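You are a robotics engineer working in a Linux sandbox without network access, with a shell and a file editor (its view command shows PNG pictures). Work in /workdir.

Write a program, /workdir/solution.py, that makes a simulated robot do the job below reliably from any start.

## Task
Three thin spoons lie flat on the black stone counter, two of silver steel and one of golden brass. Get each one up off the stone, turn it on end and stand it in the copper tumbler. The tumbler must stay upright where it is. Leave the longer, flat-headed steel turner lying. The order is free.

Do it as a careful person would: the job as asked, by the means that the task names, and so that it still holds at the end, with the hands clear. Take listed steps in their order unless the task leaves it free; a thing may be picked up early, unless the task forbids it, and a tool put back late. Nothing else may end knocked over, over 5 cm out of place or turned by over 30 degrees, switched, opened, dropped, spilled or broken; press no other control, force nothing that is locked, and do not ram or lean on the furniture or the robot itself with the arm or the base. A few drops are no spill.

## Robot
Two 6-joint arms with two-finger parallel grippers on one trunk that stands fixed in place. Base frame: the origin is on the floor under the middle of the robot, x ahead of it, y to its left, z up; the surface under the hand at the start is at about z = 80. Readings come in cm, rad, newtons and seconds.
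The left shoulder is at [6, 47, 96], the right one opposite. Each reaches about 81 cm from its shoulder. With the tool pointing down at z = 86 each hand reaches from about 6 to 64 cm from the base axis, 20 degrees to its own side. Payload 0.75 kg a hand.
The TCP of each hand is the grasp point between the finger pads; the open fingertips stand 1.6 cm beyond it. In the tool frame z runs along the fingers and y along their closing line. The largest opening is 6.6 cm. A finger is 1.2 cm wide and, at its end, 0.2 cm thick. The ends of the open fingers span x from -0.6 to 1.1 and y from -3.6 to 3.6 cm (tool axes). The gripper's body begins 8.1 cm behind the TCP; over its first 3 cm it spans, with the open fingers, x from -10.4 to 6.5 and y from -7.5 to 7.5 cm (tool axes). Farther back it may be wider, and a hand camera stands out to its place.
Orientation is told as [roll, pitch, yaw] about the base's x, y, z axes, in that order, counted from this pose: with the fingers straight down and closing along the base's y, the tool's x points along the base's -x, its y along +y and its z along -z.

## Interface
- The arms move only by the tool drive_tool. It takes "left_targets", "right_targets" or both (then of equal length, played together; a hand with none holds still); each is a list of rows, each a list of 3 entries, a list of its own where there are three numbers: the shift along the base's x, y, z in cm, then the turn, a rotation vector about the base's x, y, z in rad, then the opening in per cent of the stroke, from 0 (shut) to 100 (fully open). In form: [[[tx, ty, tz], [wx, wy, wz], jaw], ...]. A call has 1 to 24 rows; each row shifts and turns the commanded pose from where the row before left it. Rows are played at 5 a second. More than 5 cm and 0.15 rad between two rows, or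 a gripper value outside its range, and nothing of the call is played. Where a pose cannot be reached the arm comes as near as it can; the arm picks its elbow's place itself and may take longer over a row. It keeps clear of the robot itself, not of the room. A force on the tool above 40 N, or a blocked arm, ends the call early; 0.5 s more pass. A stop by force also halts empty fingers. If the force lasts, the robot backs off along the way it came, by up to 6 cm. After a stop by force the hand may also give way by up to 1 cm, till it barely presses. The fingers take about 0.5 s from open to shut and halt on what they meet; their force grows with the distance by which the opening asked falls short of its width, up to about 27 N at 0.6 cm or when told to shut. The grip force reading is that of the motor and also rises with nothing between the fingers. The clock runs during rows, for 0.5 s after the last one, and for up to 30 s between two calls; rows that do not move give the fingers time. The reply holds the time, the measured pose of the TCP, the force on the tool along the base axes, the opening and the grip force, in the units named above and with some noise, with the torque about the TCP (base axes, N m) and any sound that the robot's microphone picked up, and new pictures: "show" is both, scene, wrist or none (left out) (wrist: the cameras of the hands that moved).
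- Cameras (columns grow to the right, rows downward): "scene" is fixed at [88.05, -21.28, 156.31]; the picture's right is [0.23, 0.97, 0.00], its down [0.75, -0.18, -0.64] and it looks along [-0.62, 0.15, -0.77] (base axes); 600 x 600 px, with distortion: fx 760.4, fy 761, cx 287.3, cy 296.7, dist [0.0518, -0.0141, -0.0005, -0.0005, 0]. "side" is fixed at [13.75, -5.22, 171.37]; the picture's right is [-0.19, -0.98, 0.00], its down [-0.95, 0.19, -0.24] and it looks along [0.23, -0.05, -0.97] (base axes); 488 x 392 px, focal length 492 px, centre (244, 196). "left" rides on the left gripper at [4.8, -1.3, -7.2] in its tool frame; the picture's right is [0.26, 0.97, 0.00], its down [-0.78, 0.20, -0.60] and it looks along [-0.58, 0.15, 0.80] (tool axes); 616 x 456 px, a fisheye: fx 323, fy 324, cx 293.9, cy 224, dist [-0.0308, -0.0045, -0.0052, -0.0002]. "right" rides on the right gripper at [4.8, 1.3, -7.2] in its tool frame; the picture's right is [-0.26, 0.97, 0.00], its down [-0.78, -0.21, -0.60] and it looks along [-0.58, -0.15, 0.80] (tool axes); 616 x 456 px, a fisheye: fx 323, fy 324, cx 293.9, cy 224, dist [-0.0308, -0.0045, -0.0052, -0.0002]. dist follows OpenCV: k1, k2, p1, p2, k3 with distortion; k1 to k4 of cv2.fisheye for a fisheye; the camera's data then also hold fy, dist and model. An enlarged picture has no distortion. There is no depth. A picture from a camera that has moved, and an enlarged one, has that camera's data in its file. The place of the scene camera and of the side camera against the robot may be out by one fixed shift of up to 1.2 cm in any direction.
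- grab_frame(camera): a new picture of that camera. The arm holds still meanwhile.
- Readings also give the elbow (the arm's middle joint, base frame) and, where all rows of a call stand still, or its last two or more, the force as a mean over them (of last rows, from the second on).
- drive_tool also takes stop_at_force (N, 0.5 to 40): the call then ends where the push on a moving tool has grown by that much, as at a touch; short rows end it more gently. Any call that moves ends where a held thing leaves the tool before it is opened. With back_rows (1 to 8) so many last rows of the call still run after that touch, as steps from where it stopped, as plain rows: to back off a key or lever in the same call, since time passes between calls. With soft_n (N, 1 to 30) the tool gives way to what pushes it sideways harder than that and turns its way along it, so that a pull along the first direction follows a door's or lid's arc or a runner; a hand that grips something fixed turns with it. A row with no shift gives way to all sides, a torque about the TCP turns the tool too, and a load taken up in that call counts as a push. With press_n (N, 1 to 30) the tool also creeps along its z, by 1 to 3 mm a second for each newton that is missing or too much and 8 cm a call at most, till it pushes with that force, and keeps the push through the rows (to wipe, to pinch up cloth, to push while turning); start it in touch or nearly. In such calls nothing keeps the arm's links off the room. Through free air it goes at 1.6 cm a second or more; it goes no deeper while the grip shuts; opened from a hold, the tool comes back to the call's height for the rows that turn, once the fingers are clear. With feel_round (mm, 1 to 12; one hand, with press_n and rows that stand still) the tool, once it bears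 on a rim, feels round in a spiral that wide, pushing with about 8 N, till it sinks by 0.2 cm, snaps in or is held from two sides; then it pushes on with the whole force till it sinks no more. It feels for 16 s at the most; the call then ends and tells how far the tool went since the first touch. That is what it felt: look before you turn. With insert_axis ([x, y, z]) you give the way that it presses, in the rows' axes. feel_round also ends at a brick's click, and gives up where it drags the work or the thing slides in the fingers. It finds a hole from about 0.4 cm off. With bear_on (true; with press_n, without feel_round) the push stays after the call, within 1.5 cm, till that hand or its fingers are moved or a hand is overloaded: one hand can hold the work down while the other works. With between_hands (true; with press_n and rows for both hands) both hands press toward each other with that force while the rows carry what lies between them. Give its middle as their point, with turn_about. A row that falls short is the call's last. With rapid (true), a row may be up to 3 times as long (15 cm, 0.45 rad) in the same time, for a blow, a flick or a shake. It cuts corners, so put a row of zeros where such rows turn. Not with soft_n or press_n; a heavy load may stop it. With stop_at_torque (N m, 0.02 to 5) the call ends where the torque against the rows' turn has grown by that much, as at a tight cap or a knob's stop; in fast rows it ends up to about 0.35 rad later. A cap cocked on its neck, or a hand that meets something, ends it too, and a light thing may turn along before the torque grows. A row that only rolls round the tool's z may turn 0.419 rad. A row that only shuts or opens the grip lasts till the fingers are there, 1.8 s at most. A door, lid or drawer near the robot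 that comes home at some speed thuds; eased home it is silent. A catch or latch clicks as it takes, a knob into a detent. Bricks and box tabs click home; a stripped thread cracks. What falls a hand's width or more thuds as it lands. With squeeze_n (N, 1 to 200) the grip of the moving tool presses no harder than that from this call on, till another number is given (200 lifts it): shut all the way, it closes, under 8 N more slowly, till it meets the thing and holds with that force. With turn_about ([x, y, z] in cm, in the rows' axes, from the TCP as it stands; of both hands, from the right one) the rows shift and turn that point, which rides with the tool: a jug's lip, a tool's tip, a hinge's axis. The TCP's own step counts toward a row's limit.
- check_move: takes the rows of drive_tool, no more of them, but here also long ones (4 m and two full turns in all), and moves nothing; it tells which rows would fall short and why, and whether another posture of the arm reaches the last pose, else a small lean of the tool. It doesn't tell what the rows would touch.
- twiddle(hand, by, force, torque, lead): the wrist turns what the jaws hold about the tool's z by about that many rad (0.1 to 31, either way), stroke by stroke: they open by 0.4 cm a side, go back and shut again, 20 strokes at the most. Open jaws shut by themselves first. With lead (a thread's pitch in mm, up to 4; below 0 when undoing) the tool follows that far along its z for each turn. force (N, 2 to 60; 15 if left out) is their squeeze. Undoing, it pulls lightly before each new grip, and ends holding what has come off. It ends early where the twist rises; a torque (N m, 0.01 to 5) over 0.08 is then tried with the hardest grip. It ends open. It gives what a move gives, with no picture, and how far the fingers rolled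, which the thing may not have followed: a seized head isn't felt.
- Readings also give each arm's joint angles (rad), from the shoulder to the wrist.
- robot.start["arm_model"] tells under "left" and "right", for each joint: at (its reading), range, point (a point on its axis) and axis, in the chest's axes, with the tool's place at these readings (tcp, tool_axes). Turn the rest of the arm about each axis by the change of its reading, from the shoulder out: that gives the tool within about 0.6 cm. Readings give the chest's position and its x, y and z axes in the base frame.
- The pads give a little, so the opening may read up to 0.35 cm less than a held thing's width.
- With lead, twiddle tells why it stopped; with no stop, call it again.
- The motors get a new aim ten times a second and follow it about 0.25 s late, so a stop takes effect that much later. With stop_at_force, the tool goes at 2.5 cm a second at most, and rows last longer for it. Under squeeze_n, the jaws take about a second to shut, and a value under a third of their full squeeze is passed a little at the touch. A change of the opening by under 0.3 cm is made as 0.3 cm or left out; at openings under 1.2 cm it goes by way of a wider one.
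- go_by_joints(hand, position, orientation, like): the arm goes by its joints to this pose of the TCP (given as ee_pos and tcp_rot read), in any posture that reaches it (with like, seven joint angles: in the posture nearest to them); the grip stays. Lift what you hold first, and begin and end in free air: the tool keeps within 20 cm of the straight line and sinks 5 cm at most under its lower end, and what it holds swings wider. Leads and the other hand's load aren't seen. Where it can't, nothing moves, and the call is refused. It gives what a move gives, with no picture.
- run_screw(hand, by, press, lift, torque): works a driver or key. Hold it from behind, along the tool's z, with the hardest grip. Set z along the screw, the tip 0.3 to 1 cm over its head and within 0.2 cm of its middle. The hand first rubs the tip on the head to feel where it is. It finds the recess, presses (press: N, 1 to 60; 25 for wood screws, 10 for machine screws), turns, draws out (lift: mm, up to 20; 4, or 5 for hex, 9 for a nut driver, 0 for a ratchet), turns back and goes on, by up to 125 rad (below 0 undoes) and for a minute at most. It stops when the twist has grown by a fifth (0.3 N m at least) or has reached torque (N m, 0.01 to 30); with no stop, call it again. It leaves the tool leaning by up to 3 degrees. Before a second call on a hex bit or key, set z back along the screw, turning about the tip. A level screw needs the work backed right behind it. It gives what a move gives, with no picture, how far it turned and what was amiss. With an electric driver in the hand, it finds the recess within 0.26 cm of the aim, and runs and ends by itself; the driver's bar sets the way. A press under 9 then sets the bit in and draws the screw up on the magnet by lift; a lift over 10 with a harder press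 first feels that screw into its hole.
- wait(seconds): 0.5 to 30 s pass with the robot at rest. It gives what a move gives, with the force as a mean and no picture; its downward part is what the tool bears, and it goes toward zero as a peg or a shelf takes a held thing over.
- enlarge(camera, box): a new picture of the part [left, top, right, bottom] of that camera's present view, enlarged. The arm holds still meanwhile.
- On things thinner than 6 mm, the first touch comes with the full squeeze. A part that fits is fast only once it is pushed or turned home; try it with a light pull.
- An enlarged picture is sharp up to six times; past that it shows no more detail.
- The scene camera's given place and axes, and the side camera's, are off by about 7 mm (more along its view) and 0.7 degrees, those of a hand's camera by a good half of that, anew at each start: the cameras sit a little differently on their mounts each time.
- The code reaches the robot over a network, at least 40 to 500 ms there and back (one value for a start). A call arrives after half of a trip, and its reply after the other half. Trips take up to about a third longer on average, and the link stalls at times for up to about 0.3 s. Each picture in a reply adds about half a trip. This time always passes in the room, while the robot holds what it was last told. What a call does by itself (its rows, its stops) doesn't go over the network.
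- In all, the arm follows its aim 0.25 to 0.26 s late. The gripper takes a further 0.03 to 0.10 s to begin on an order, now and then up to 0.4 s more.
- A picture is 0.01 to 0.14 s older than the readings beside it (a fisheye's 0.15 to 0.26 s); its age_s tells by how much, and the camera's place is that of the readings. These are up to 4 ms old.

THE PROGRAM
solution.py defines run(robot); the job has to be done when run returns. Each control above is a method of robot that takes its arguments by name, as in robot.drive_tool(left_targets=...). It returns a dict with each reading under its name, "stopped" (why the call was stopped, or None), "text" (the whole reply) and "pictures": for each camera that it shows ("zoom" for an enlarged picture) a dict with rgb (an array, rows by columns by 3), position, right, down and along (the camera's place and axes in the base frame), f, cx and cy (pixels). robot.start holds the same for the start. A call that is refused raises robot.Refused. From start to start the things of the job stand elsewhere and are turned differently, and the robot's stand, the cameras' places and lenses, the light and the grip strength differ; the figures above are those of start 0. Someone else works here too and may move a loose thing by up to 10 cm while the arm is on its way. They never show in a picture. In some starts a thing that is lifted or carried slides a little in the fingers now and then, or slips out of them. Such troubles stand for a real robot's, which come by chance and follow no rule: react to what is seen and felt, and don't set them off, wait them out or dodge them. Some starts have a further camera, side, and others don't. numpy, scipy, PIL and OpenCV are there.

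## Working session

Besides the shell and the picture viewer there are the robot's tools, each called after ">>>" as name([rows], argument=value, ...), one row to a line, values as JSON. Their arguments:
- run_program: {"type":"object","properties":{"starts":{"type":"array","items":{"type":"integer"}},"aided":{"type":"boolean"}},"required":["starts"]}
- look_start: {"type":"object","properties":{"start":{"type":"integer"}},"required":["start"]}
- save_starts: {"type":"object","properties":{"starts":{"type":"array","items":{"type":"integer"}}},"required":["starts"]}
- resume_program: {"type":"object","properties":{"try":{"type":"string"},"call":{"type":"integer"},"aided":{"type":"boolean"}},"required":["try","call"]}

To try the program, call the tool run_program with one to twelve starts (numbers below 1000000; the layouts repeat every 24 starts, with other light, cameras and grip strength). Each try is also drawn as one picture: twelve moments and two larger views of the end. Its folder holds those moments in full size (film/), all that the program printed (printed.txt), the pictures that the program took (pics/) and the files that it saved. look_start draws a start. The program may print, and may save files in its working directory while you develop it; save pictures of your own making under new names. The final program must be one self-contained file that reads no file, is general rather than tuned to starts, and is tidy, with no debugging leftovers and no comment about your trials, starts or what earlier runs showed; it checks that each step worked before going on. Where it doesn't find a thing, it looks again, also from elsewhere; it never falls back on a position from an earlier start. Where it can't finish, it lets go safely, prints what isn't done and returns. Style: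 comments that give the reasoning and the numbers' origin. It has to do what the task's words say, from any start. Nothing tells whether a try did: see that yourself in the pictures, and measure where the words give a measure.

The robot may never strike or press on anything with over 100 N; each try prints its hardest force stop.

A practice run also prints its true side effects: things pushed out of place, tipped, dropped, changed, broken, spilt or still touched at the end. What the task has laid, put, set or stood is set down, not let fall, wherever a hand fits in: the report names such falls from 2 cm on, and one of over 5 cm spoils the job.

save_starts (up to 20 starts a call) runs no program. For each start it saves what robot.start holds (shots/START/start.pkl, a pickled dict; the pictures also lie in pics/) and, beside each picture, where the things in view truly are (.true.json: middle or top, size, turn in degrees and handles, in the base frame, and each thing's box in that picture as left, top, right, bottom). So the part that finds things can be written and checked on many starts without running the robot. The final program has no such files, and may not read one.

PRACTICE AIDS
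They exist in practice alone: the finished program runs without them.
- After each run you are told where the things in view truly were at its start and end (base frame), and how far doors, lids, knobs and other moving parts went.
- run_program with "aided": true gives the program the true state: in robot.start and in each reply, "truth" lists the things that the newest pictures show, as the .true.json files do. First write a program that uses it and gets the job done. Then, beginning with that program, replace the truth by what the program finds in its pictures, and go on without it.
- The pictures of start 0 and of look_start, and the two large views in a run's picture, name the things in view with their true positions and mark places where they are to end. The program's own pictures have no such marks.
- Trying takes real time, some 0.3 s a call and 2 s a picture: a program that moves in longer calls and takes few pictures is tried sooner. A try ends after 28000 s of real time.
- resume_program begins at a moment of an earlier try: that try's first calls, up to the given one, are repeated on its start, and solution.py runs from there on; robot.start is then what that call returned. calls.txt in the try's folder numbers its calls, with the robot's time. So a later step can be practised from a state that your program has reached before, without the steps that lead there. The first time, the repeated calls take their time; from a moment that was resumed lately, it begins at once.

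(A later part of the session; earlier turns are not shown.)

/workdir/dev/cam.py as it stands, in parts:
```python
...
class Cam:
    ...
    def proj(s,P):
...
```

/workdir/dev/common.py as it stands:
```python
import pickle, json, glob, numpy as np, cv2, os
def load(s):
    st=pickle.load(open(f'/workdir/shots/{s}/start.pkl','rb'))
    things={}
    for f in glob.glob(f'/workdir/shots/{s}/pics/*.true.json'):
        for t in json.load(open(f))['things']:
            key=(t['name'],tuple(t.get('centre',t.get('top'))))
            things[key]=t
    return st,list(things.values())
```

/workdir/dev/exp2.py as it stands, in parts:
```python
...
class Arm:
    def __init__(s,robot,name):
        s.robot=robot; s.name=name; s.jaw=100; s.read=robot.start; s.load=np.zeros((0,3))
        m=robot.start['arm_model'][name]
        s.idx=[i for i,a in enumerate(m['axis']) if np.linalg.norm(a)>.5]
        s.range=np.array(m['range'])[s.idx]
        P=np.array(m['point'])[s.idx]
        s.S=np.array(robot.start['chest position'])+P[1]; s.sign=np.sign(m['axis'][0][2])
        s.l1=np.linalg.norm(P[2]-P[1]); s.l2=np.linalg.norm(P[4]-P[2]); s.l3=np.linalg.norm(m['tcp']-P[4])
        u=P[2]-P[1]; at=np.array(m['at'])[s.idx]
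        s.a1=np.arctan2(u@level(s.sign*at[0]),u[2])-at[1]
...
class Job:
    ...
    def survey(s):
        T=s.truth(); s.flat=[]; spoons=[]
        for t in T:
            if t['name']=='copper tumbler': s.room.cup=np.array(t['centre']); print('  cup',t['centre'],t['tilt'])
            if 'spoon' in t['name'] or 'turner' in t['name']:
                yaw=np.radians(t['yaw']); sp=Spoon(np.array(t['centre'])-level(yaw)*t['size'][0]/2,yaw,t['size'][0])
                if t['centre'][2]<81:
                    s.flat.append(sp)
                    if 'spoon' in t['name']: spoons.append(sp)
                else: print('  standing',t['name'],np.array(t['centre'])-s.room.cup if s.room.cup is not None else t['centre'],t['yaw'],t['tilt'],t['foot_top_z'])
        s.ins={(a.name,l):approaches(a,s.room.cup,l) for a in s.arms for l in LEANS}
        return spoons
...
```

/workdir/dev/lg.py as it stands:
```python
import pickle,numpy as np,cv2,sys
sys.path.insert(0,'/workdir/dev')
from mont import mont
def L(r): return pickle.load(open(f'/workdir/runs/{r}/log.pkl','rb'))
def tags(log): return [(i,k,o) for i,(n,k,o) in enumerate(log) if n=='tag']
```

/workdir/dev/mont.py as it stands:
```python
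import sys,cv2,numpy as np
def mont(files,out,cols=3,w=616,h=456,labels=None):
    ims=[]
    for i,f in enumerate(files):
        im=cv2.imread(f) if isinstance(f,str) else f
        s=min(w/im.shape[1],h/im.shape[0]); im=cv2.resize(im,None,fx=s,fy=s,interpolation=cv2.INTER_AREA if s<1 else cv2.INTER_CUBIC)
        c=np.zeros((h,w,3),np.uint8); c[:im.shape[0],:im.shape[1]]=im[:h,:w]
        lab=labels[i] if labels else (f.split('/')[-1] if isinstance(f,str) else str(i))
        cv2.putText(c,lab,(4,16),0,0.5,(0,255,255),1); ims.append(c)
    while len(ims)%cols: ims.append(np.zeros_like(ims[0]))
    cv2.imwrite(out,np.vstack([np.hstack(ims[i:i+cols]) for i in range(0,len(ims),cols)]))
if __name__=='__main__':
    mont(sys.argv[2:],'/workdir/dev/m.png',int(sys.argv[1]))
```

View /workdir/dev/m.png

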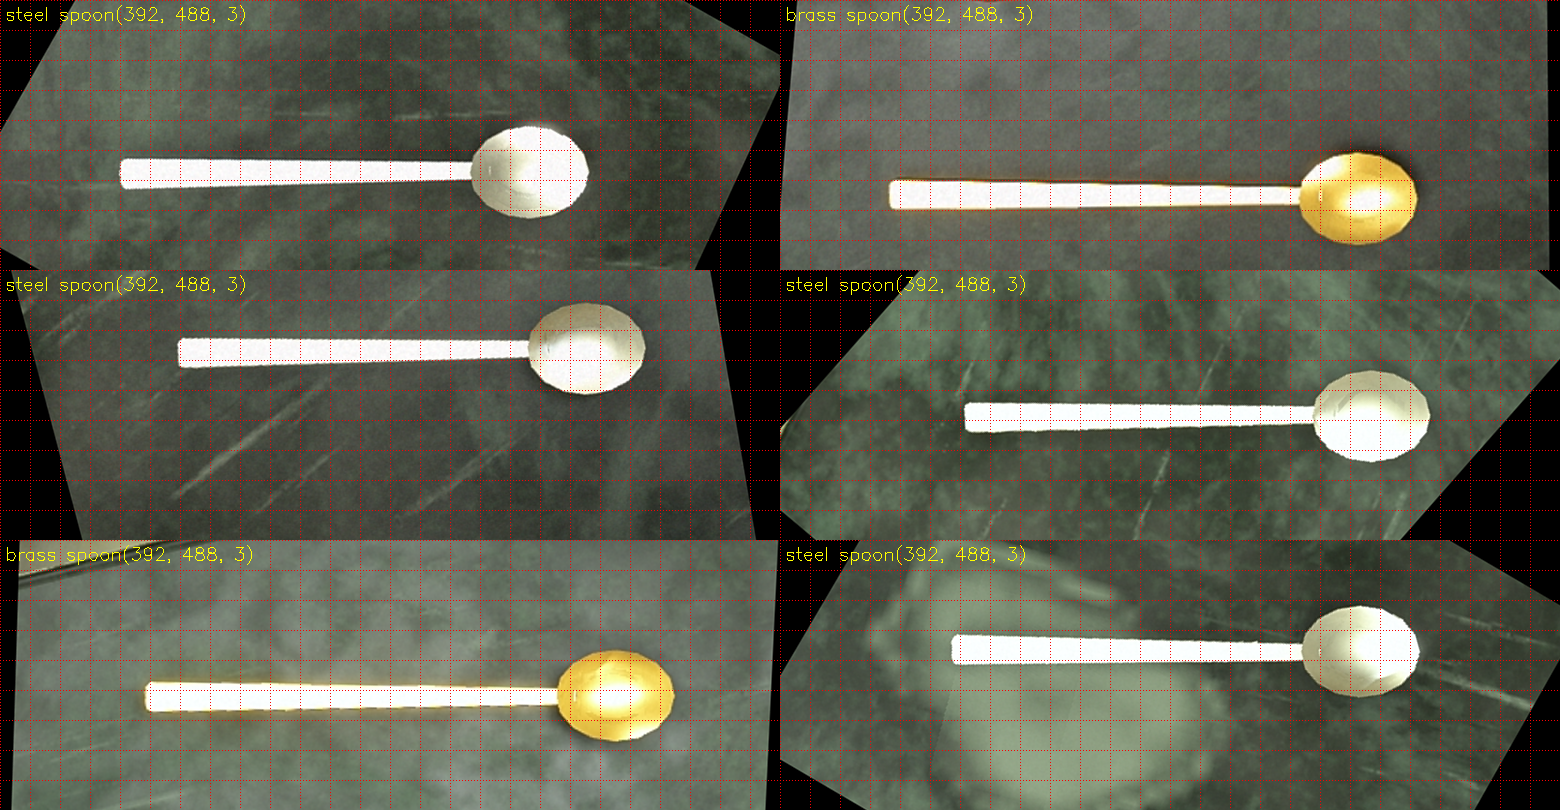

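```bash
cd /workdir && mkdir -p src && cat > src/p1_base.py <<'E'
import cv2
import numpy as np
from scipy.spatial.transform import Rotation

UP = np.array([0.0, 0.0, 1.0])
STONE_Z = 80.0
STEEL, BRASS = 15.55, 17.55
BOWL_A, BOWL_B = 1.95, 1.5
HANDLE_THICK = 0.3
RIM_Z, FLOOR_Z = 89.8, 80.4
RIM_R = 3.4


def rot(vector):
    return Rotation.from_rotvec(vector).as_matrix()


def rot_vector(matrix):
    return Rotation.from_matrix(matrix).as_rotvec()


def rot_z(angle):
    c, s = np.cos(angle), np.sin(angle)
    return np.array([[c, -s, 0], [s, c, 0], [0, 0, 1.0]])


def rot_y(angle):
    c, s = np.cos(angle), np.sin(angle)
    return np.array([[c, 0, s], [0, 1.0, 0], [-s, 0, c]])


def level(yaw):
    return np.array([np.cos(yaw), np.sin(yaw), 0.0])


def wrap(angle):
    return (angle + np.pi) % (2 * np.pi) - np.pi


def norm(vectors):
    return np.linalg.norm(vectors, axis=-1)

E
cat > src/p2_see.py <<'E'

class View:
    def __init__(self, picture):
        self.rgb = np.asarray(picture["rgb"], np.float32)
        self.red = np.ascontiguousarray(self.rgb[..., 0])
        self.eye = np.array(picture["position"], float)
        u, _, vt = np.linalg.svd(np.array([picture[k] for k in ("right", "down", "along")], float))
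        self.axes = u @ vt
        self.focal = np.array([picture["f"], picture.get("fy") or picture["f"]])
        self.centre = np.array([picture["cx"], picture["cy"]])
        self.dist = picture.get("dist")
        self.fisheye = picture.get("model") == "fisheye"

    def project(self, points):
        x, y, z = np.moveaxis((points - self.eye) @ self.axes.T, -1, 0)
        if self.fisheye:
            radius = np.hypot(x, y) + 1e-9
            angle = np.arctan2(radius, z)
            gain = angle * np.polyval([*self.dist[::-1], 1], np.minimum(angle, 1.3) ** 2) / radius
            x, y = x * gain, y * gain
        else:
            x, y = x / np.maximum(z, 1e-3), y / np.maximum(z, 1e-3)
            if self.dist is not None:
                k1, k2, p1, p2, k3 = self.dist
                r2 = np.minimum(x * x + y * y, 1.0)
                gain = np.polyval([k3, k2, k1, 1], r2)
                x, y = (x * gain + 2 * p1 * x * y + p2 * (r2 + 2 * x * x),
                        y * gain + 2 * p2 * x * y + p1 * (r2 + 2 * y * y))
        return np.stack([x, y], -1) * self.focal + self.centre

    def outline(self, points, outer):
        pixels = self.project(points)
        ...


def sample(image, pixels):
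    grid = pixels.reshape(-1, pixels.shape[-2], 2).astype(np.float32)
    values = cv2.remap(image, grid, None, cv2.INTER_LINEAR, borderMode=cv2.BORDER_REPLICATE)
    return values.reshape(pixels.shape[:-1] + image.shape[2:])


def edge_frames(view, points, tangents):
    """Pixels of outline points, the outward normals there and the pixels per cm along them."""
    pixels = view.project(points)
    along = (view.project(points + 0.01 * tangents) - pixels) / 0.01
    normals = np.stack([-along[..., 1], along[..., 0]], -1) / (norm(along)[..., None] + 1e-9)
    return pixels, normals, view.focal[0] / norm(points - view.eye)


def fit_edges(view, shape, sigma, reaches, edge):
    sigma = np.asarray(sigma, float)
    guess = np.zeros(len(sigma))
    for reach in reaches:
        pixels, normals, scale = edge_frames(view, *shape(guess * sigma))
        window = np.maximum(reach * scale, 2.0)[:, None]
        offsets = window * np.linspace(-1, 1, 25)
        probes = pixels[:, None] + offsets[..., None] * normals[:, None]
        strength = edge(probes - normals[:, None], probes + normals[:, None])
        best = np.argmax(strength * (1 - 0.4 * (offsets / window) ** 2), axis=1)
        rows = np.arange(len(best))
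        miss, found = offsets[rows, best], strength[rows, best]
        slopes = np.stack([np.sum((view.project(shape((guess + step) * sigma)[0]) - pixels) * normals, -1) / 1e-3
                           for step in 1e-3 * np.eye(len(sigma))], 1)
        step = np.zeros(len(sigma))
        for spread in (1.0, 0.5, 0.3):
            weight = np.clip(found, 0, 1) ** 2 / (1 + ((miss - slopes @ step) / (spread * window[:, 0])) ** 2) ** 2
            weighted = slopes.T * weight / 4
            step = np.linalg.solve(weighted @ slopes + np.eye(len(sigma)), weighted @ miss - guess)
        guess += step
    seen = (found > 0.5) & (np.abs(miss - slopes @ step) < np.maximum(0.1 * scale, 1.0))
    return guess * sigma, seen


class Spoon:
    def __init__(self, end, axes, length):
        self.end, self.axes, self.length = end, axes, length

    @classmethod
    def lying(cls, bowl, yaw, length):
        end = np.array([bowl[0], bowl[1], STONE_Z + HANDLE_THICK]) - (length - BOWL_A) * level(yaw)
        return cls(end, rot_z(yaw), length)

    @property
    def yaw(self):
        return np.arctan2(self.axes[1, 0], self.axes[0, 0])

    def at(self, distance):
        return self.end + np.multiply.outer(distance, self.axes[:, 0])

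    @property
    def middle(self):
        return self.at(self.length / 2)

    def moved(self, shift, turn, pivot):
        return Spoon(pivot + turn @ (self.end - pivot) + shift, turn @ self.axes, self.length)

    def nudged(self, change, pivot):
        return self.moved(self.axes @ change[:3], rot(self.axes @ change[3:]), pivot)

    def outline(self):
        t = np.linspace(0.03, 0.97, 16)
        side = np.c_[t * (self.length - 2 * BOWL_A), 0.475 - 0.21 * t, 0 * t]
        end = np.c_[np.zeros(6), np.linspace(-0.3, 0.3, 6), np.zeros(6)]
        a = np.linspace(-2.75, 2.75, 22)
        bowl = np.c_[self.length - BOWL_A + BOWL_A * np.cos(a), BOWL_B * np.sin(a), 0 * a + 0.2]
        points = np.vstack([end, side, side * [1, -1, 1], bowl])
        tangents = np.vstack([[[0, -1, 0]] * 6, [[-1, 0, 0]] * 16, [[1, 0, 0]] * 16,
                              np.c_[-BOWL_A * np.sin(a), BOWL_B * np.cos(a), 0 * a]])
        return self.end + points @ self.axes.T, tangents @ self.axes.T


END, SIDES, BOWL = slice(0, 6), slice(6, 38), slice(38, 60)


def fit_spoon(view, spoon, pivot, sigma, reaches=(0.8, 0.5, 0.3, 0.2, 0.2)):
    def bright_inside(inner, outer):
        inner, outer = sample(view.red, inner), sample(view.red, outer)
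        return (inner - outer) / 24

    change, seen = fit_edges(view, lambda c: spoon.nudged(c, pivot).outline(), sigma, reaches, bright_inside)
    return spoon.nudged(change, pivot), seen


CELL = 0.2


def spoon_candidates(view, middle, half, yaws, tilt, pivot):
    n = int(half / CELL)
    steps = np.arange(-n, n + 1) * CELL
    x, y = np.meshgrid(steps, steps)
    plane = np.stack([middle[0] + x, middle[1] + y, 0 * x + STONE_Z + HANDLE_THICK], -1)
    top = np.log(sample(view.red, view.project(pivot + (plane - pivot) @ tilt.T)) + 10)
    top = cv2.GaussianBlur(top, (0, 0), 0.6)
    best = np.full(top.shape, -1.0, np.float32)
    best_yaw = np.zeros(top.shape)
    for yaw in yaws:
        def at(image, along, across):
            dx, dy, _ = rot_z(yaw) @ [along, across, 0] / CELL
            return np.roll(image, (-round(dy), -round(dx)), (0, 1))

        ridge = np.clip(top - np.maximum(at(top, 0, 1), at(top, 0, -1)), -0.2, 0.4)
        handle = np.mean([at(ridge, -d, 0) for d in np.arange(3, 13)], axis=0)
        ring = [(BOWL_A * np.cos(a), BOWL_B * np.sin(a)) for a in np.linspace(-2.4, 2.4, 7)]
        bowl = np.mean([np.clip(at(top, 0.6 * u, 0.6 * v) - at(top, 1.35 * u, 1.35 * v), -0.2, 0.4)
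                        for u, v in ring], axis=0)
        score = np.minimum(handle, bowl) + 0.25 * (handle + bowl)
        best_yaw[score > best] = yaw
        best = np.maximum(best, score)
    peaks = (best == cv2.dilate(best, np.ones((15, 15)))) & (best > 0.15)
    found = []
    for i, j in sorted(zip(*np.nonzero(peaks)), key=lambda ij: -best[ij]):
        if all(norm(plane[i, j] - other[1]) > 2.5 for other in found):
            found.append((best[i, j], plane[i, j], best_yaw[i, j]))
    return found[:10]
E
cat > dev/t_spoon.py <<'E'
import sys,time; sys.path.insert(0,'dev')
from common import load
exec(open('src/p1_base.py').read()+open('src/p2_see.py').read())
np.set_printoptions(precision=2,suppress=True,linewidth=200)
for s in range(int(sys.argv[1]),int(sys.argv[2])):
    st,T=load(s)
    for c in('scene','side'):
        v=View(st['pictures'][c]); t0=time.time()
        C=spoon_candidates(v,np.array([50,0.]),52,np.radians(np.arange(0,360,4)),np.eye(3),v.eye); t1=time.time()
        out=[]
        for sc,b,yaw in C:
            R=[]
            for L in (STEEL,BRASS):
                sp=Spoon.lying(b,yaw,L); f,seen=fit_spoon(v,sp,b,[1,1,1,.01,.01,.1]); R.append((seen.mean(),seen[END].mean(),seen[SIDES].mean(),seen[BOWL].mean(),f))
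            r=max(R,key=lambda r:r[1]+r[0]); f=r[4]
            t=min([t for t in T if 'spoon' in t['name'] or 'turner' in t['name']],key=lambda t:norm(t['centre']-f.middle)); d=norm((t['centre']-f.middle)[:2])
            ok=d<4 and 'spoon' in t['name'] and abs(wrap(f.yaw-np.radians(t['yaw'])))<.3
            out.append('%s%.2f(%.1f %.1f %.1f)%s'%('+' if ok else 'T' if 'turner' in t['name'] and d<9 else '-',sc,*r[1:4],'L!' if ok and abs(f.length-t['size'][0])>1 else ''))
        print(s,c[:2],'%.1fs'%(t1-t0),' '.join(out[:6]))
E
python3 dev/t_spoon.py 0 12
```

```text
0 sc 0.4s +0.60(1.0 1.0 1.0) +0.60(1.0 1.0 1.0) +0.60(1.0 1.0 1.0) -0.50(0.0 0.8 0.5) -0.45(1.0 0.6 0.1) -0.45(0.0 0.7 0.1)
0 si 0.5s +0.60(1.0 1.0 1.0) T0.60(0.5 0.3 0.4) +0.60(1.0 0.9 0.8) -0.49(0.2 0.4 0.4) -0.47(1.0 0.7 0.4) -0.46(0.0 0.2 0.5)
1 sc 0.4s +0.60(1.0 1.0 1.0) +0.60(1.0 1.0 1.0) +0.60(1.0 1.0 1.0) T0.56(0.0 0.5 0.2) -0.48(0.0 0.2 0.3) T0.46(1.0 0.5 0.1)
1 si 0.5s +0.60(1.0 1.0 1.0) +0.60(1.0 1.0 1.0) -0.59(0.2 0.5 0.7) T0.51(0.0 0.5 0.5) -0.50(0.3 0.5 0.5) -0.50(0.0 1.0 0.5)
2 sc 0.4s +0.60(1.0 1.0 1.0) +0.60(1.0 1.0 1.0) +0.60(0.5 0.9 1.0)L! -0.53(0.0 0.3 0.1) -0.44(0.7 0.6 0.3) -0.44(1.0 0.6 0.2)
2 si 0.4s +0.60(1.0 1.0 1.0) +0.60(1.0 1.0 1.0) +0.60(1.0 1.0 0.6) T0.60(0.0 0.4 0.4) -0.49(1.0 0.6 0.2) -0.45(0.0 0.7 0.3)
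3 sc 0.4s +0.60(0.5 1.0 1.0) +0.60(0.0 1.0 1.0) +0.60(0.8 1.0 1.0) T0.54(0.0 0.5 0.2) T0.43(1.0 0.4 0.3) -0.43(1.0 0.7 0.0)
3 si 0.4s +0.60(1.0 1.0 1.0) +0.60(1.0 1.0 0.6) +0.60(1.0 1.0 1.0) T0.59(0.0 0.5 0.4) -0.48(1.0 0.8 0.1) -0.47(1.0 0.8 0.2)
4 sc 0.4s +0.60(1.0 1.0 1.0) +0.60(1.0 1.0 1.0) +0.60(1.0 0.9 1.0) T0.54(0.0 0.5 0.1) -0.45(0.7 0.3 0.1) -0.42(0.8 0.5 0.2)
4 si 0.5s +0.60(1.0 1.0 1.0) +0.60(1.0 1.0 1.0) T0.59(0.2 0.7 0.4) -0.50(1.0 0.8 0.5) T0.44(1.0 0.5 0.4) -0.43(1.0 0.8 0.2)
5 sc 0.4s +0.60(1.0 1.0 1.0) +0.60(1.0 1.0 1.0) +0.60(1.0 1.0 1.0) T0.58(0.0 0.6 0.3) -0.55(1.0 0.6 0.4) -0.44(0.8 0.5 0.1)
5 si 0.4s T0.60(0.0 0.6 0.3) +0.60(1.0 1.0 1.0) -0.46(1.0 0.6 0.3) +0.44(0.2 0.5 1.0) -0.43(1.0 0.6 0.5) T0.43(1.0 0.4 0.4)
6 sc 0.4s +0.60(1.0 1.0 1.0) +0.60(1.0 1.0 1.0) +0.60(1.0 1.0 1.0) -0.56(0.0 0.5 0.3) T0.54(0.0 0.5 0.2) -0.50(0.0 0.0 0.6)
6 si 0.4s +0.60(1.0 1.0 1.0) +0.60(1.0 1.0 1.0) T0.59(0.0 0.6 0.4) +0.56(0.0 0.8 0.4) -0.43(0.0 0.7 0.3) -0.42(1.0 0.7 0.2)
7 sc 0.4s +0.60(1.0 1.0 1.0) +0.60(1.0 1.0 1.0) T0.57(0.0 0.5 0.3) +0.54(1.0 1.0 1.0) -0.46(1.0 0.6 0.3) -0.45(1.0 0.6 0.1)
7 si 0.5s +0.60(1.0 1.0 1.0) +0.55(1.0 1.0 0.7) -0.47(0.5 0.9 0.5) -0.42(1.0 0.7 0.3) -0.37(0.0 0.8 0.2) -0.37(0.0 0.5 0.4)
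8 sc 0.5s +0.60(1.0 1.0 1.0) +0.60(1.0 1.0 1.0) +0.60(1.0 1.0 1.0) T0.55(0.0 0.6 0.3) -0.46(1.0 0.6 0.2) T0.45(1.0 0.5 0.1)
8 si 0.5s T0.60(0.0 0.7 0.5) +0.60(1.0 1.0 1.0) +0.60(1.0 1.0 1.0) -0.57(0.3 1.0 0.5) -0.55(0.7 1.0 0.5) -0.52(0.3 0.9 0.5)
9 sc 0.4s +0.60(1.0 1.0 1.0) +0.60(0.7 1.0 1.0) +0.60(1.0 1.0 1.0) -0.50(1.0 0.5 0.2) -0.48(0.0 0.5 0.2) -0.46(1.0 0.5 0.1)
9 si 0.4s +0.60(1.0 1.0 1.0) -0.60(0.0 0.2 0.3) +0.60(1.0 0.9 1.0) +0.60(1.0 1.0 1.0) -0.51(1.0 0.7 0.3) -0.51(1.0 0.8 0.4)
10 sc 0.4s +0.60(1.0 1.0 1.0) +0.60(1.0 1.0 1.0) +0.60(1.0 1.0 1.0) T0.56(0.0 0.6 0.1) T0.46(1.0 0.5 0.1) -0.45(1.0 0.6 0.1)
10 si 0.5s +0.60(1.0 1.0 1.0) +0.60(1.0 1.0 1.0) +0.60(1.0 1.0 1.0) T0.57(0.0 0.7 0.4) -0.49(0.5 1.0 0.2) -0.46(1.0 0.7 0.4)
11 sc 0.5s +0.60(0.3 1.0 1.0)L! T0.60(1.0 0.6 0.4) +0.60(0.5 0.8 1.0)L! +0.59(1.0 1.0 1.0) -0.50(0.7 0.2 0.4) T0.46(1.0 0.5 0.4)
11 si 0.5s T0.60(0.0 0.5 0.4) +0.58(1.0 1.0 1.0) -0.54(0.7 0.6 0.4) -0.53(0.2 0.5 0.5) -0.52(0.7 0.4 0.4) -0.51(0.7 0.4 0.3)
```

```bash
cd /workdir && python3 - <<'E'
import sys; sys.path.insert(0,'dev')
from lg import *; from cam import *
from common import load
out=[]
for s in range(0,40):
    st,T=load(s); t=[t for t in T if t['name']=='copper tumbler'][0]
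    for c in ('scene','side'):
        cam=Cam(st['pictures'][c]); u,v=cam.proj(np.array(t['centre'])+[0,0,2]); h=cam.f[0]*9/np.linalg.norm(cam.p-t['centre'])
        M=np.array([[2*h/180,0,u-h],[0,2*h/180,v-h]])
        im=cv2.warpAffine(cam.rgb,M,(180,180),flags=cv2.WARP_INVERSE_MAP|cv2.INTER_CUBIC)[:,:,::-1].copy(); cv2.putText(im,str(s),(3,14),0,.5,(0,255,255)); out.append(im)
cv2.imwrite('dev/m.png',np.vstack([np.hstack(out[i:i+10]) for i in range(0,60,10)]))
E
```

```text
(no output)
```

View /workdir/dev/m.png

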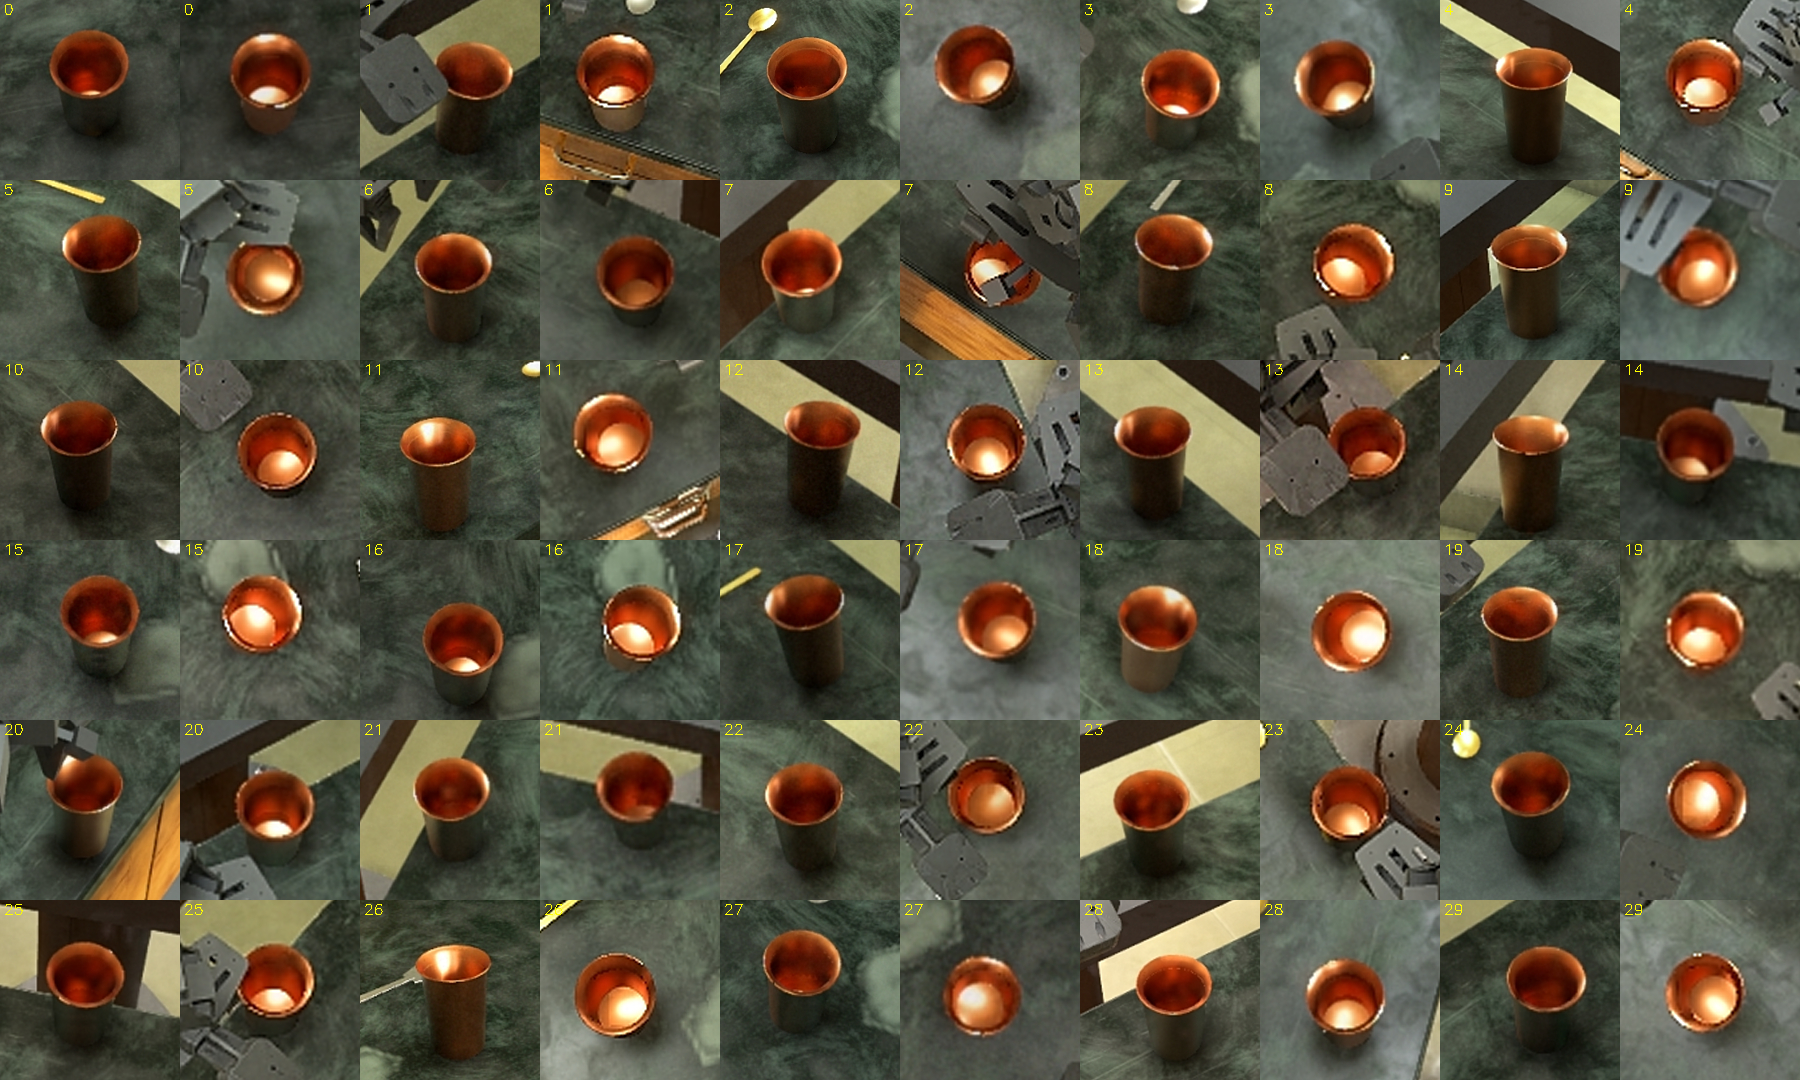

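```bash
cd /workdir && cat > src/p2_see.py <<'E'

class View:
    def __init__(self, picture):
        self.rgb = np.asarray(picture["rgb"], np.float32)
        self.red = np.ascontiguousarray(self.rgb[..., 0])
        self.ruddy = self.red - self.rgb[..., 1]
        self.eye = np.array(picture["position"], float)
        u, _, vt = np.linalg.svd(np.array([picture[k] for k in ("right", "down", "along")], float))
        self.axes = u @ vt
        self.focal = np.array([picture["f"], picture.get("fy") or picture["f"]])
        self.centre = np.array([picture["cx"], picture["cy"]])
        self.dist = picture.get("dist")
        self.fisheye = picture.get("model") == "fisheye"

    def project(self, points):
        x, y, z = np.moveaxis((points - self.eye) @ self.axes.T, -1, 0)
        if self.fisheye:
            radius = np.hypot(x, y) + 1e-9
            angle = np.arctan2(radius, z)
            gain = angle * np.polyval([*self.dist[::-1], 1], np.minimum(angle, 1.3) ** 2) / radius
            x, y = x * gain, y * gain
        else:
            x, y = x / np.maximum(z, 1e-3), y / np.maximum(z, 1e-3)
            if self.dist is not None:
                k1, k2, p1, p2, k3 = self.dist
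                r2 = np.minimum(x * x + y * y, 1.0)
                gain = np.polyval([k3, k2, k1, 1], r2)
                x, y = (x * gain + 2 * p1 * x * y + p2 * (r2 + 2 * x * x),
                        y * gain + 2 * p2 * x * y + p1 * (r2 + 2 * y * y))
        return np.stack([x, y], -1) * self.focal + self.centre


def sample(image, pixels):
    grid = pixels.reshape(-1, pixels.shape[-2], 2).astype(np.float32)
    values = cv2.remap(image, grid, None, cv2.INTER_LINEAR, borderMode=cv2.BORDER_REPLICATE)
    return values.reshape(pixels.shape[:-1] + image.shape[2:])


def edge_frames(view, points, tangents):
    """Pixels of outline points, the outward normals there and the pixels per cm along them."""
    pixels = view.project(points)
    along = view.project(points + 0.01 * tangents) - pixels
    normals = np.stack([-along[..., 1], along[..., 0]], -1) / (norm(along)[..., None] + 1e-9)
    return pixels, normals, view.focal[0] / norm(points - view.eye)


def fit_edges(view, image, contrast, shape, sigma, reaches):
    sigma = np.asarray(sigma, float)
    guess = np.zeros(len(sigma))
    for reach in reaches:
        pixels, normals, scale = edge_frames(view, *shape(guess * sigma))
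        window = np.maximum(reach * scale, 2.0)[:, None]
        offsets = window * np.linspace(-1, 1, 31)
        probes = pixels[:, None] + offsets[..., None] * normals[:, None]
        gap = normals[:, None] * np.maximum(window[..., None] / 12, 1.0)
        strength = (sample(image, probes - gap) - sample(image, probes + gap)) / contrast
        best = np.argmax(strength * (1 - 0.4 * (offsets / window) ** 2), axis=1)
        rows = np.arange(len(best))
        miss, found = offsets[rows, best], strength[rows, best]
        slopes = np.stack([np.sum((view.project(shape((guess + step) * sigma)[0]) - pixels) * normals, -1) / 1e-3
                           for step in 1e-3 * np.eye(len(sigma))], 1)
        step = np.zeros(len(sigma))
        for spread in (1.0, 0.5, 0.3):
            weight = np.clip(found, 0, 1) ** 2 / (1 + ((miss - slopes @ step) / (spread * window[:, 0])) ** 2) ** 2
            weighted = slopes.T * weight / 4
            step = np.linalg.solve(weighted @ slopes + np.eye(len(sigma)), weighted @ miss - guess)
        guess += step
    seen = (found > 0.5) & (np.abs(miss - slopes @ step) < np.maximum(0.1 * scale, 1.0))
    return guess * sigma, seen


class Spoon:
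    def __init__(self, end, axes, length):
        self.end, self.axes, self.length = end, axes, length

    @classmethod
    def lying(cls, bowl, yaw, length):
        end = np.array([bowl[0], bowl[1], STONE_Z + HANDLE_THICK]) - (length - BOWL_A) * level(yaw)
        return cls(end, rot_z(yaw), length)

    @property
    def yaw(self):
        return np.arctan2(self.axes[1, 0], self.axes[0, 0])

    def at(self, distance):
        return self.end + np.multiply.outer(distance, self.axes[:, 0])

    @property
    def middle(self):
        return self.at(self.length / 2)

    def moved(self, shift, turn, pivot):
        return Spoon(pivot + turn @ (self.end - pivot) + shift, turn @ self.axes, self.length)

    def nudged(self, change, pivot):
        return self.moved(self.axes @ change[:3], rot(self.axes @ change[3:]), pivot)

    def outline(self):
        t = np.linspace(0.03, 0.97, 16)
        side = np.c_[t * (self.length - 2 * BOWL_A), 0.475 - 0.21 * t, 0 * t]
        end = np.c_[np.zeros(6), np.linspace(-0.3, 0.3, 6), np.zeros(6)]
        a = np.linspace(-2.75, 2.75, 22)
        bowl = np.c_[self.length - BOWL_A + BOWL_A * np.cos(a), BOWL_B * np.sin(a), 0 * a + 0.2]
        points = np.vstack([end, side, side * [1, -1, 1], bowl])
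        tangents = np.vstack([[[0, -1, 0]] * 6, [[-1, 0, 0]] * 16, [[1, 0, 0]] * 16,
                              np.c_[-BOWL_A * np.sin(a), BOWL_B * np.cos(a), 0 * a]])
        return self.end + points @ self.axes.T, tangents @ self.axes.T


END, SIDES, BOWL = slice(0, 6), slice(6, 38), slice(38, 60)


def fit_spoon(view, spoon, pivot, sigma, reaches=(0.9, 0.6, 0.4, 0.25, 0.15, 0.15)):
    change, seen = fit_edges(view, view.red, 24, lambda c: spoon.nudged(c, pivot).outline(), sigma, reaches)
    return spoon.nudged(change, pivot), seen


CELL = 0.2


def plane_grid(middle, half, z):
    steps = np.arange(-half, half, CELL)
    x, y = np.meshgrid(middle[0] + steps, middle[1] + steps)
    return np.stack([x, y, np.full_like(x, z)], -1)


def shifted(image, offset):
    return np.roll(image, (-round(offset[1] / CELL), -round(offset[0] / CELL)), (0, 1))


def peaks(score, least, most):
    tops = np.nonzero((score == cv2.dilate(score, np.ones((21, 21)))) & (score > least))
    return sorted(zip(*tops), key=lambda cell: -score[cell])[:most]


def spoon_candidates(view, middle, half, yaws, tilt, pivot):
    plane = plane_grid(middle, half, STONE_Z + HANDLE_THICK)
    top = np.log(sample(view.red, view.project(pivot + (plane - pivot) @ tilt.T)) + 10)
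    top = cv2.GaussianBlur(top, (0, 0), 1.0)
    best, best_yaw = np.full_like(top, -1), np.zeros_like(top)
    for yaw in yaws:
        def at(image, along, across):
            return shifted(image, rot_z(yaw) @ [along, across, 0])

        def contrast(step):
            return np.maximum(step, -0.2) / (0.4 + np.abs(step))

        ridge = contrast(top - np.maximum(at(top, 0, 1), at(top, 0, -1)))
        handle = sum(at(ridge, -d, 0) for d in range(3, 13)) / 10
        ring = [(BOWL_A * np.cos(a), BOWL_B * np.sin(a)) for a in np.linspace(-2.4, 2.4, 7)]
        bowl = sum(contrast(at(top, 0.65 * u, 0.65 * v) - at(top, 1.3 * u, 1.3 * v)) for u, v in ring) / 7
        score = np.minimum(handle, bowl) + 0.25 * (handle + bowl)
        best_yaw[score > best] = yaw
        best = np.maximum(best, score)
    return [(plane[cell], float(best_yaw[cell])) for cell in peaks(best, 0.25, 12)]


def find_spoons(view, middle, half, yaws, pivot=None):
    found = []
    if pivot is None:
        tilts, sigma = [np.eye(3)], [1, 1, 1, 0.01, 0.01, 0.1]
    else:
        tilts, sigma = [rot(a * view.axes[0]) for a in (-0.08, -0.03, 0.03, 0.08)], [1, 1, 0.6, 0.04, 0.06, 0.1]
    for tilt in tilts:
        about = view.eye if pivot is None else pivot
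        for bowl, yaw in spoon_candidates(view, middle, half, yaws, tilt, about):
            for length in (STEEL, BRASS):
                guess = Spoon.lying(bowl, yaw, length).moved(0, tilt, about)
                spoon, seen = fit_spoon(view, guess, guess.middle if pivot is None else pivot, sigma)
                match = seen[SIDES].mean() * seen[BOWL].mean() * (0.8 + 0.2 * seen[END].mean())
                found.append((match, spoon, seen))
    best = []
    for f in sorted(found, key=lambda f: -f[0]):
        if all(norm(f[1].middle - b[1].middle) > 3 for b in best):
            best.append(f)
    return best


def rim_outline(centre):
    a = np.linspace(0, 2 * np.pi, 60, endpoint=False)
    return centre + RIM_R * np.c_[np.cos(a), np.sin(a), 0 * a], np.c_[-np.sin(a), np.cos(a), 0 * a]


def find_rim(view, middle, half, z=RIM_Z, height_doubt=1.0):
    plane = plane_grid(middle, half + 5, z)
    pixels = view.project(plane)
    copper = np.clip(sample(view.ruddy / (view.red + view.rgb[..., 1] + 20), pixels), 0, 0.3)
    copper = cv2.GaussianBlur(copper, (0, 0), 1.0)
    score = np.zeros_like(copper)
    for a in np.linspace(0, 2 * np.pi, 24, endpoint=False):
        inside = np.minimum(shifted(copper, 2.3 * level(a)) + 0.1, shifted(copper, 3.2 * level(a)))
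        score += np.maximum(inside - shifted(copper, 4.2 * level(a)), 0) / 24 / 0.3
    score[norm(plane[..., :2] - middle[:2]) > half] = 0
    found = []
    for cell in peaks(score, 0.1, 3):
        change, seen = fit_edges(view, view.ruddy, 20, lambda c: rim_outline(plane[cell] + c),
                                 [1, 1, height_doubt], (0.6, 0.4, 0.25, 0.15, 0.15))
        found.append((score[cell], seen.mean(), plane[cell] + change))
    return found
E
sed -i 's/^RIM_R = .*/RIM_R = 3.65/' src/p1_base.py
cat > dev/t_rim.py <<'E'
import sys,time; sys.path.insert(0,'dev')
from common import load
from lg import L,tags
exec(open('src/p1_base.py').read()+open('src/p2_see.py').read())
np.set_printoptions(precision=2,suppress=True,linewidth=200)
E=[];F=[]
for s in range(40):
    st,T=load(s); t=np.array([t for t in T if t['name']=='copper tumbler'][0]['centre']); t[2]=89.8
    for c in('scene','side'):
        v=View(st['pictures'][c]); R=find_rim(v,np.array([47,0.]),45,height_doubt=.01)
        good=[r for r in R if norm(r[2]-t)<4]; bad=[r for r in R if norm(r[2]-t)>=4]
        if not good or good[0] is not R[0] or good[0][0]<.5 or (bad and bad[0][0]>.3): print(s,c,[(round(float(r[0]),2),round(r[1],2),r[2]-t) for r in R[:2]])
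        if good: E.append([good[0][0],good[0][1],norm(good[0][2]-t)])
        if bad: F.append(bad[0][:2])
print(np.percentile(E,[0,5,50,95,100],axis=0)); print(np.percentile(F,[50,95,100],axis=0))
Z=[]
for r in (0,1,2,5,6,7,8,9):
    log=L('005_start%d'%r); out=[]
    for i,k,o in tags(log):
        if k['name'] in('teach','over'):
            t=[t for t in o['truth'] if t['name']=='copper tumbler']
            if not t: continue
            t=np.array(t[0]['centre']); t[2]=89.8
            v=View(o['pictures'][k['arm']]); R=find_rim(v,t,5,height_doubt=2)
            if R: out.append('%s%.2f %.2f %s'%(k['name'][0],R[0][0],R[0][1],np.round(R[0][2]-t,1)))
            else: out.append(k['name'][0]+' none')
            if k['name']=='teach': Z.append(R[0][2][2]-t[2])
    print(r,' | '.join(out))
print(np.mean(Z),np.std(Z))
E
python3 dev/t_rim.py | sed 's/np.float64//g;s/array//g'
```

```text
4 scene [(0.48, (0.83), ([0.06, 0.55, 0.  ])), (0.21, (0.12), ([-2.18, 18.29, -0.  ]))]
14 scene [(0.47, (0.88), ([ 0.68, -1.75,  0.  ])), (0.19, (0.17), ([ -0.95, -44.19,  -0.  ]))]
33 side [(0.69, (0.92), ([-1.26,  0.28,  0.  ])), (0.31, (0.4), ([-13.77,  44.21,  -0.  ]))]
[[0.47 0.53 0.03]
 [0.54 0.67 0.41]
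 [0.73 0.9  1.11]
 [0.89 1.   2.15]
 [0.91 1.   3.29]]
[[0.2  0.15]
 [0.26 0.27]
 [0.31 0.4 ]]
0 t0.76 0.92 [ 0.1  0.1 -0.3] | o0.42 0.53 [ 0.3  0.1 -0.5] | t0.85 0.92 [-0.1  0.1 -0.4] | o0.44 0.38 [ 0.1 -0.  -0.4] | t0.79 0.93 [ 0.2 -0.1 -0.5] | o0.41 0.53 [ 0.3 -0.1 -0.5]
1 t0.79 0.88 [-0.2  1.3  0.8] | o0.42 0.35 [-0.   1.6 -1.1] | t0.76 0.88 [ 0.6  0.1 -0.3] | o none | t0.84 0.92 [-0.2  1.1  0.7] | o0.35 0.28 [-0.1  1.4 -0.9]
2 t0.85 0.88 [-0.8  2.   1.3] | o0.48 0.40 [-0.7  2.2 -1. ] | t0.77 0.85 [-0.9 -0.9  1.2] | o0.47 0.40 [-0.7 -1.4 -1.1] | t0.77 0.85 [-1.  -1.   0.9] | o0.52 0.52 [-0.9 -1.   0.6]
5 t0.73 0.90 [0.3 2.7 1.2] | o0.13 0.18 [ 0.5  2.6 -0. ] | t0.70 0.87 [0.3 2.5 1.2] | o0.14 0.18 [0.4 2.4 0.2] | t0.64 0.82 [0.2 2.5 1.2] | o none
6 t0.73 0.82 [ 0.3 -1.8 -0.3] | t0.69 0.85 [ 0.3 -1.8 -0.4] | o0.29 0.33 [ 0.1 -1.9  0.1] | t0.79 0.85 [0.3 0.5 0.4] | o none | t0.77 0.88 [0.3 0.5 0.4] | o none
7 t0.80 0.88 [ 0.4 -0.5  0.3] | o0.36 0.37 [ 0.4 -0.5  0.2] | t0.84 0.92 [-1.7 -0.3  0.2] | o0.46 0.38 [-1.5 -0.3 -0. ] | t0.81 0.83 [-1.5 -0.3 -0.4] | o0.49 0.43 [-1.5 -0.2 -0.4]
8 t0.75 0.87 [-0.4 -1.6 -0.1] | o0.43 0.50 [-0.3 -2.  -2.7] | t0.74 0.87 [-0.6 -1.6 -0.1] | o0.37 0.38 [-0.3 -1.8 -2.6] | t0.82 0.87 [-0.8 -1.4 -0.4] | o0.48 0.43 [-0.6 -1.5 -0.8]
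9 t0.79 0.90 [0.8 1.1 0.8] | o0.37 0.38 [0.8 1.1 0.9] | t0.77 0.88 [ 0.1 -1.   0.5] | o0.35 0.28 [ 0.1 -1.1 -0.8] | t0.80 0.85 [-0.  -1.1  0.6] | o0.16 0.13 [-3.8 -3.4  0.1] | t0.82 0.85 [ 0.  -1.   0.5] | o0.37 0.30 [ 0.1 -1.1 -0.7]
0.3455373663011514 0.589336838097572
```

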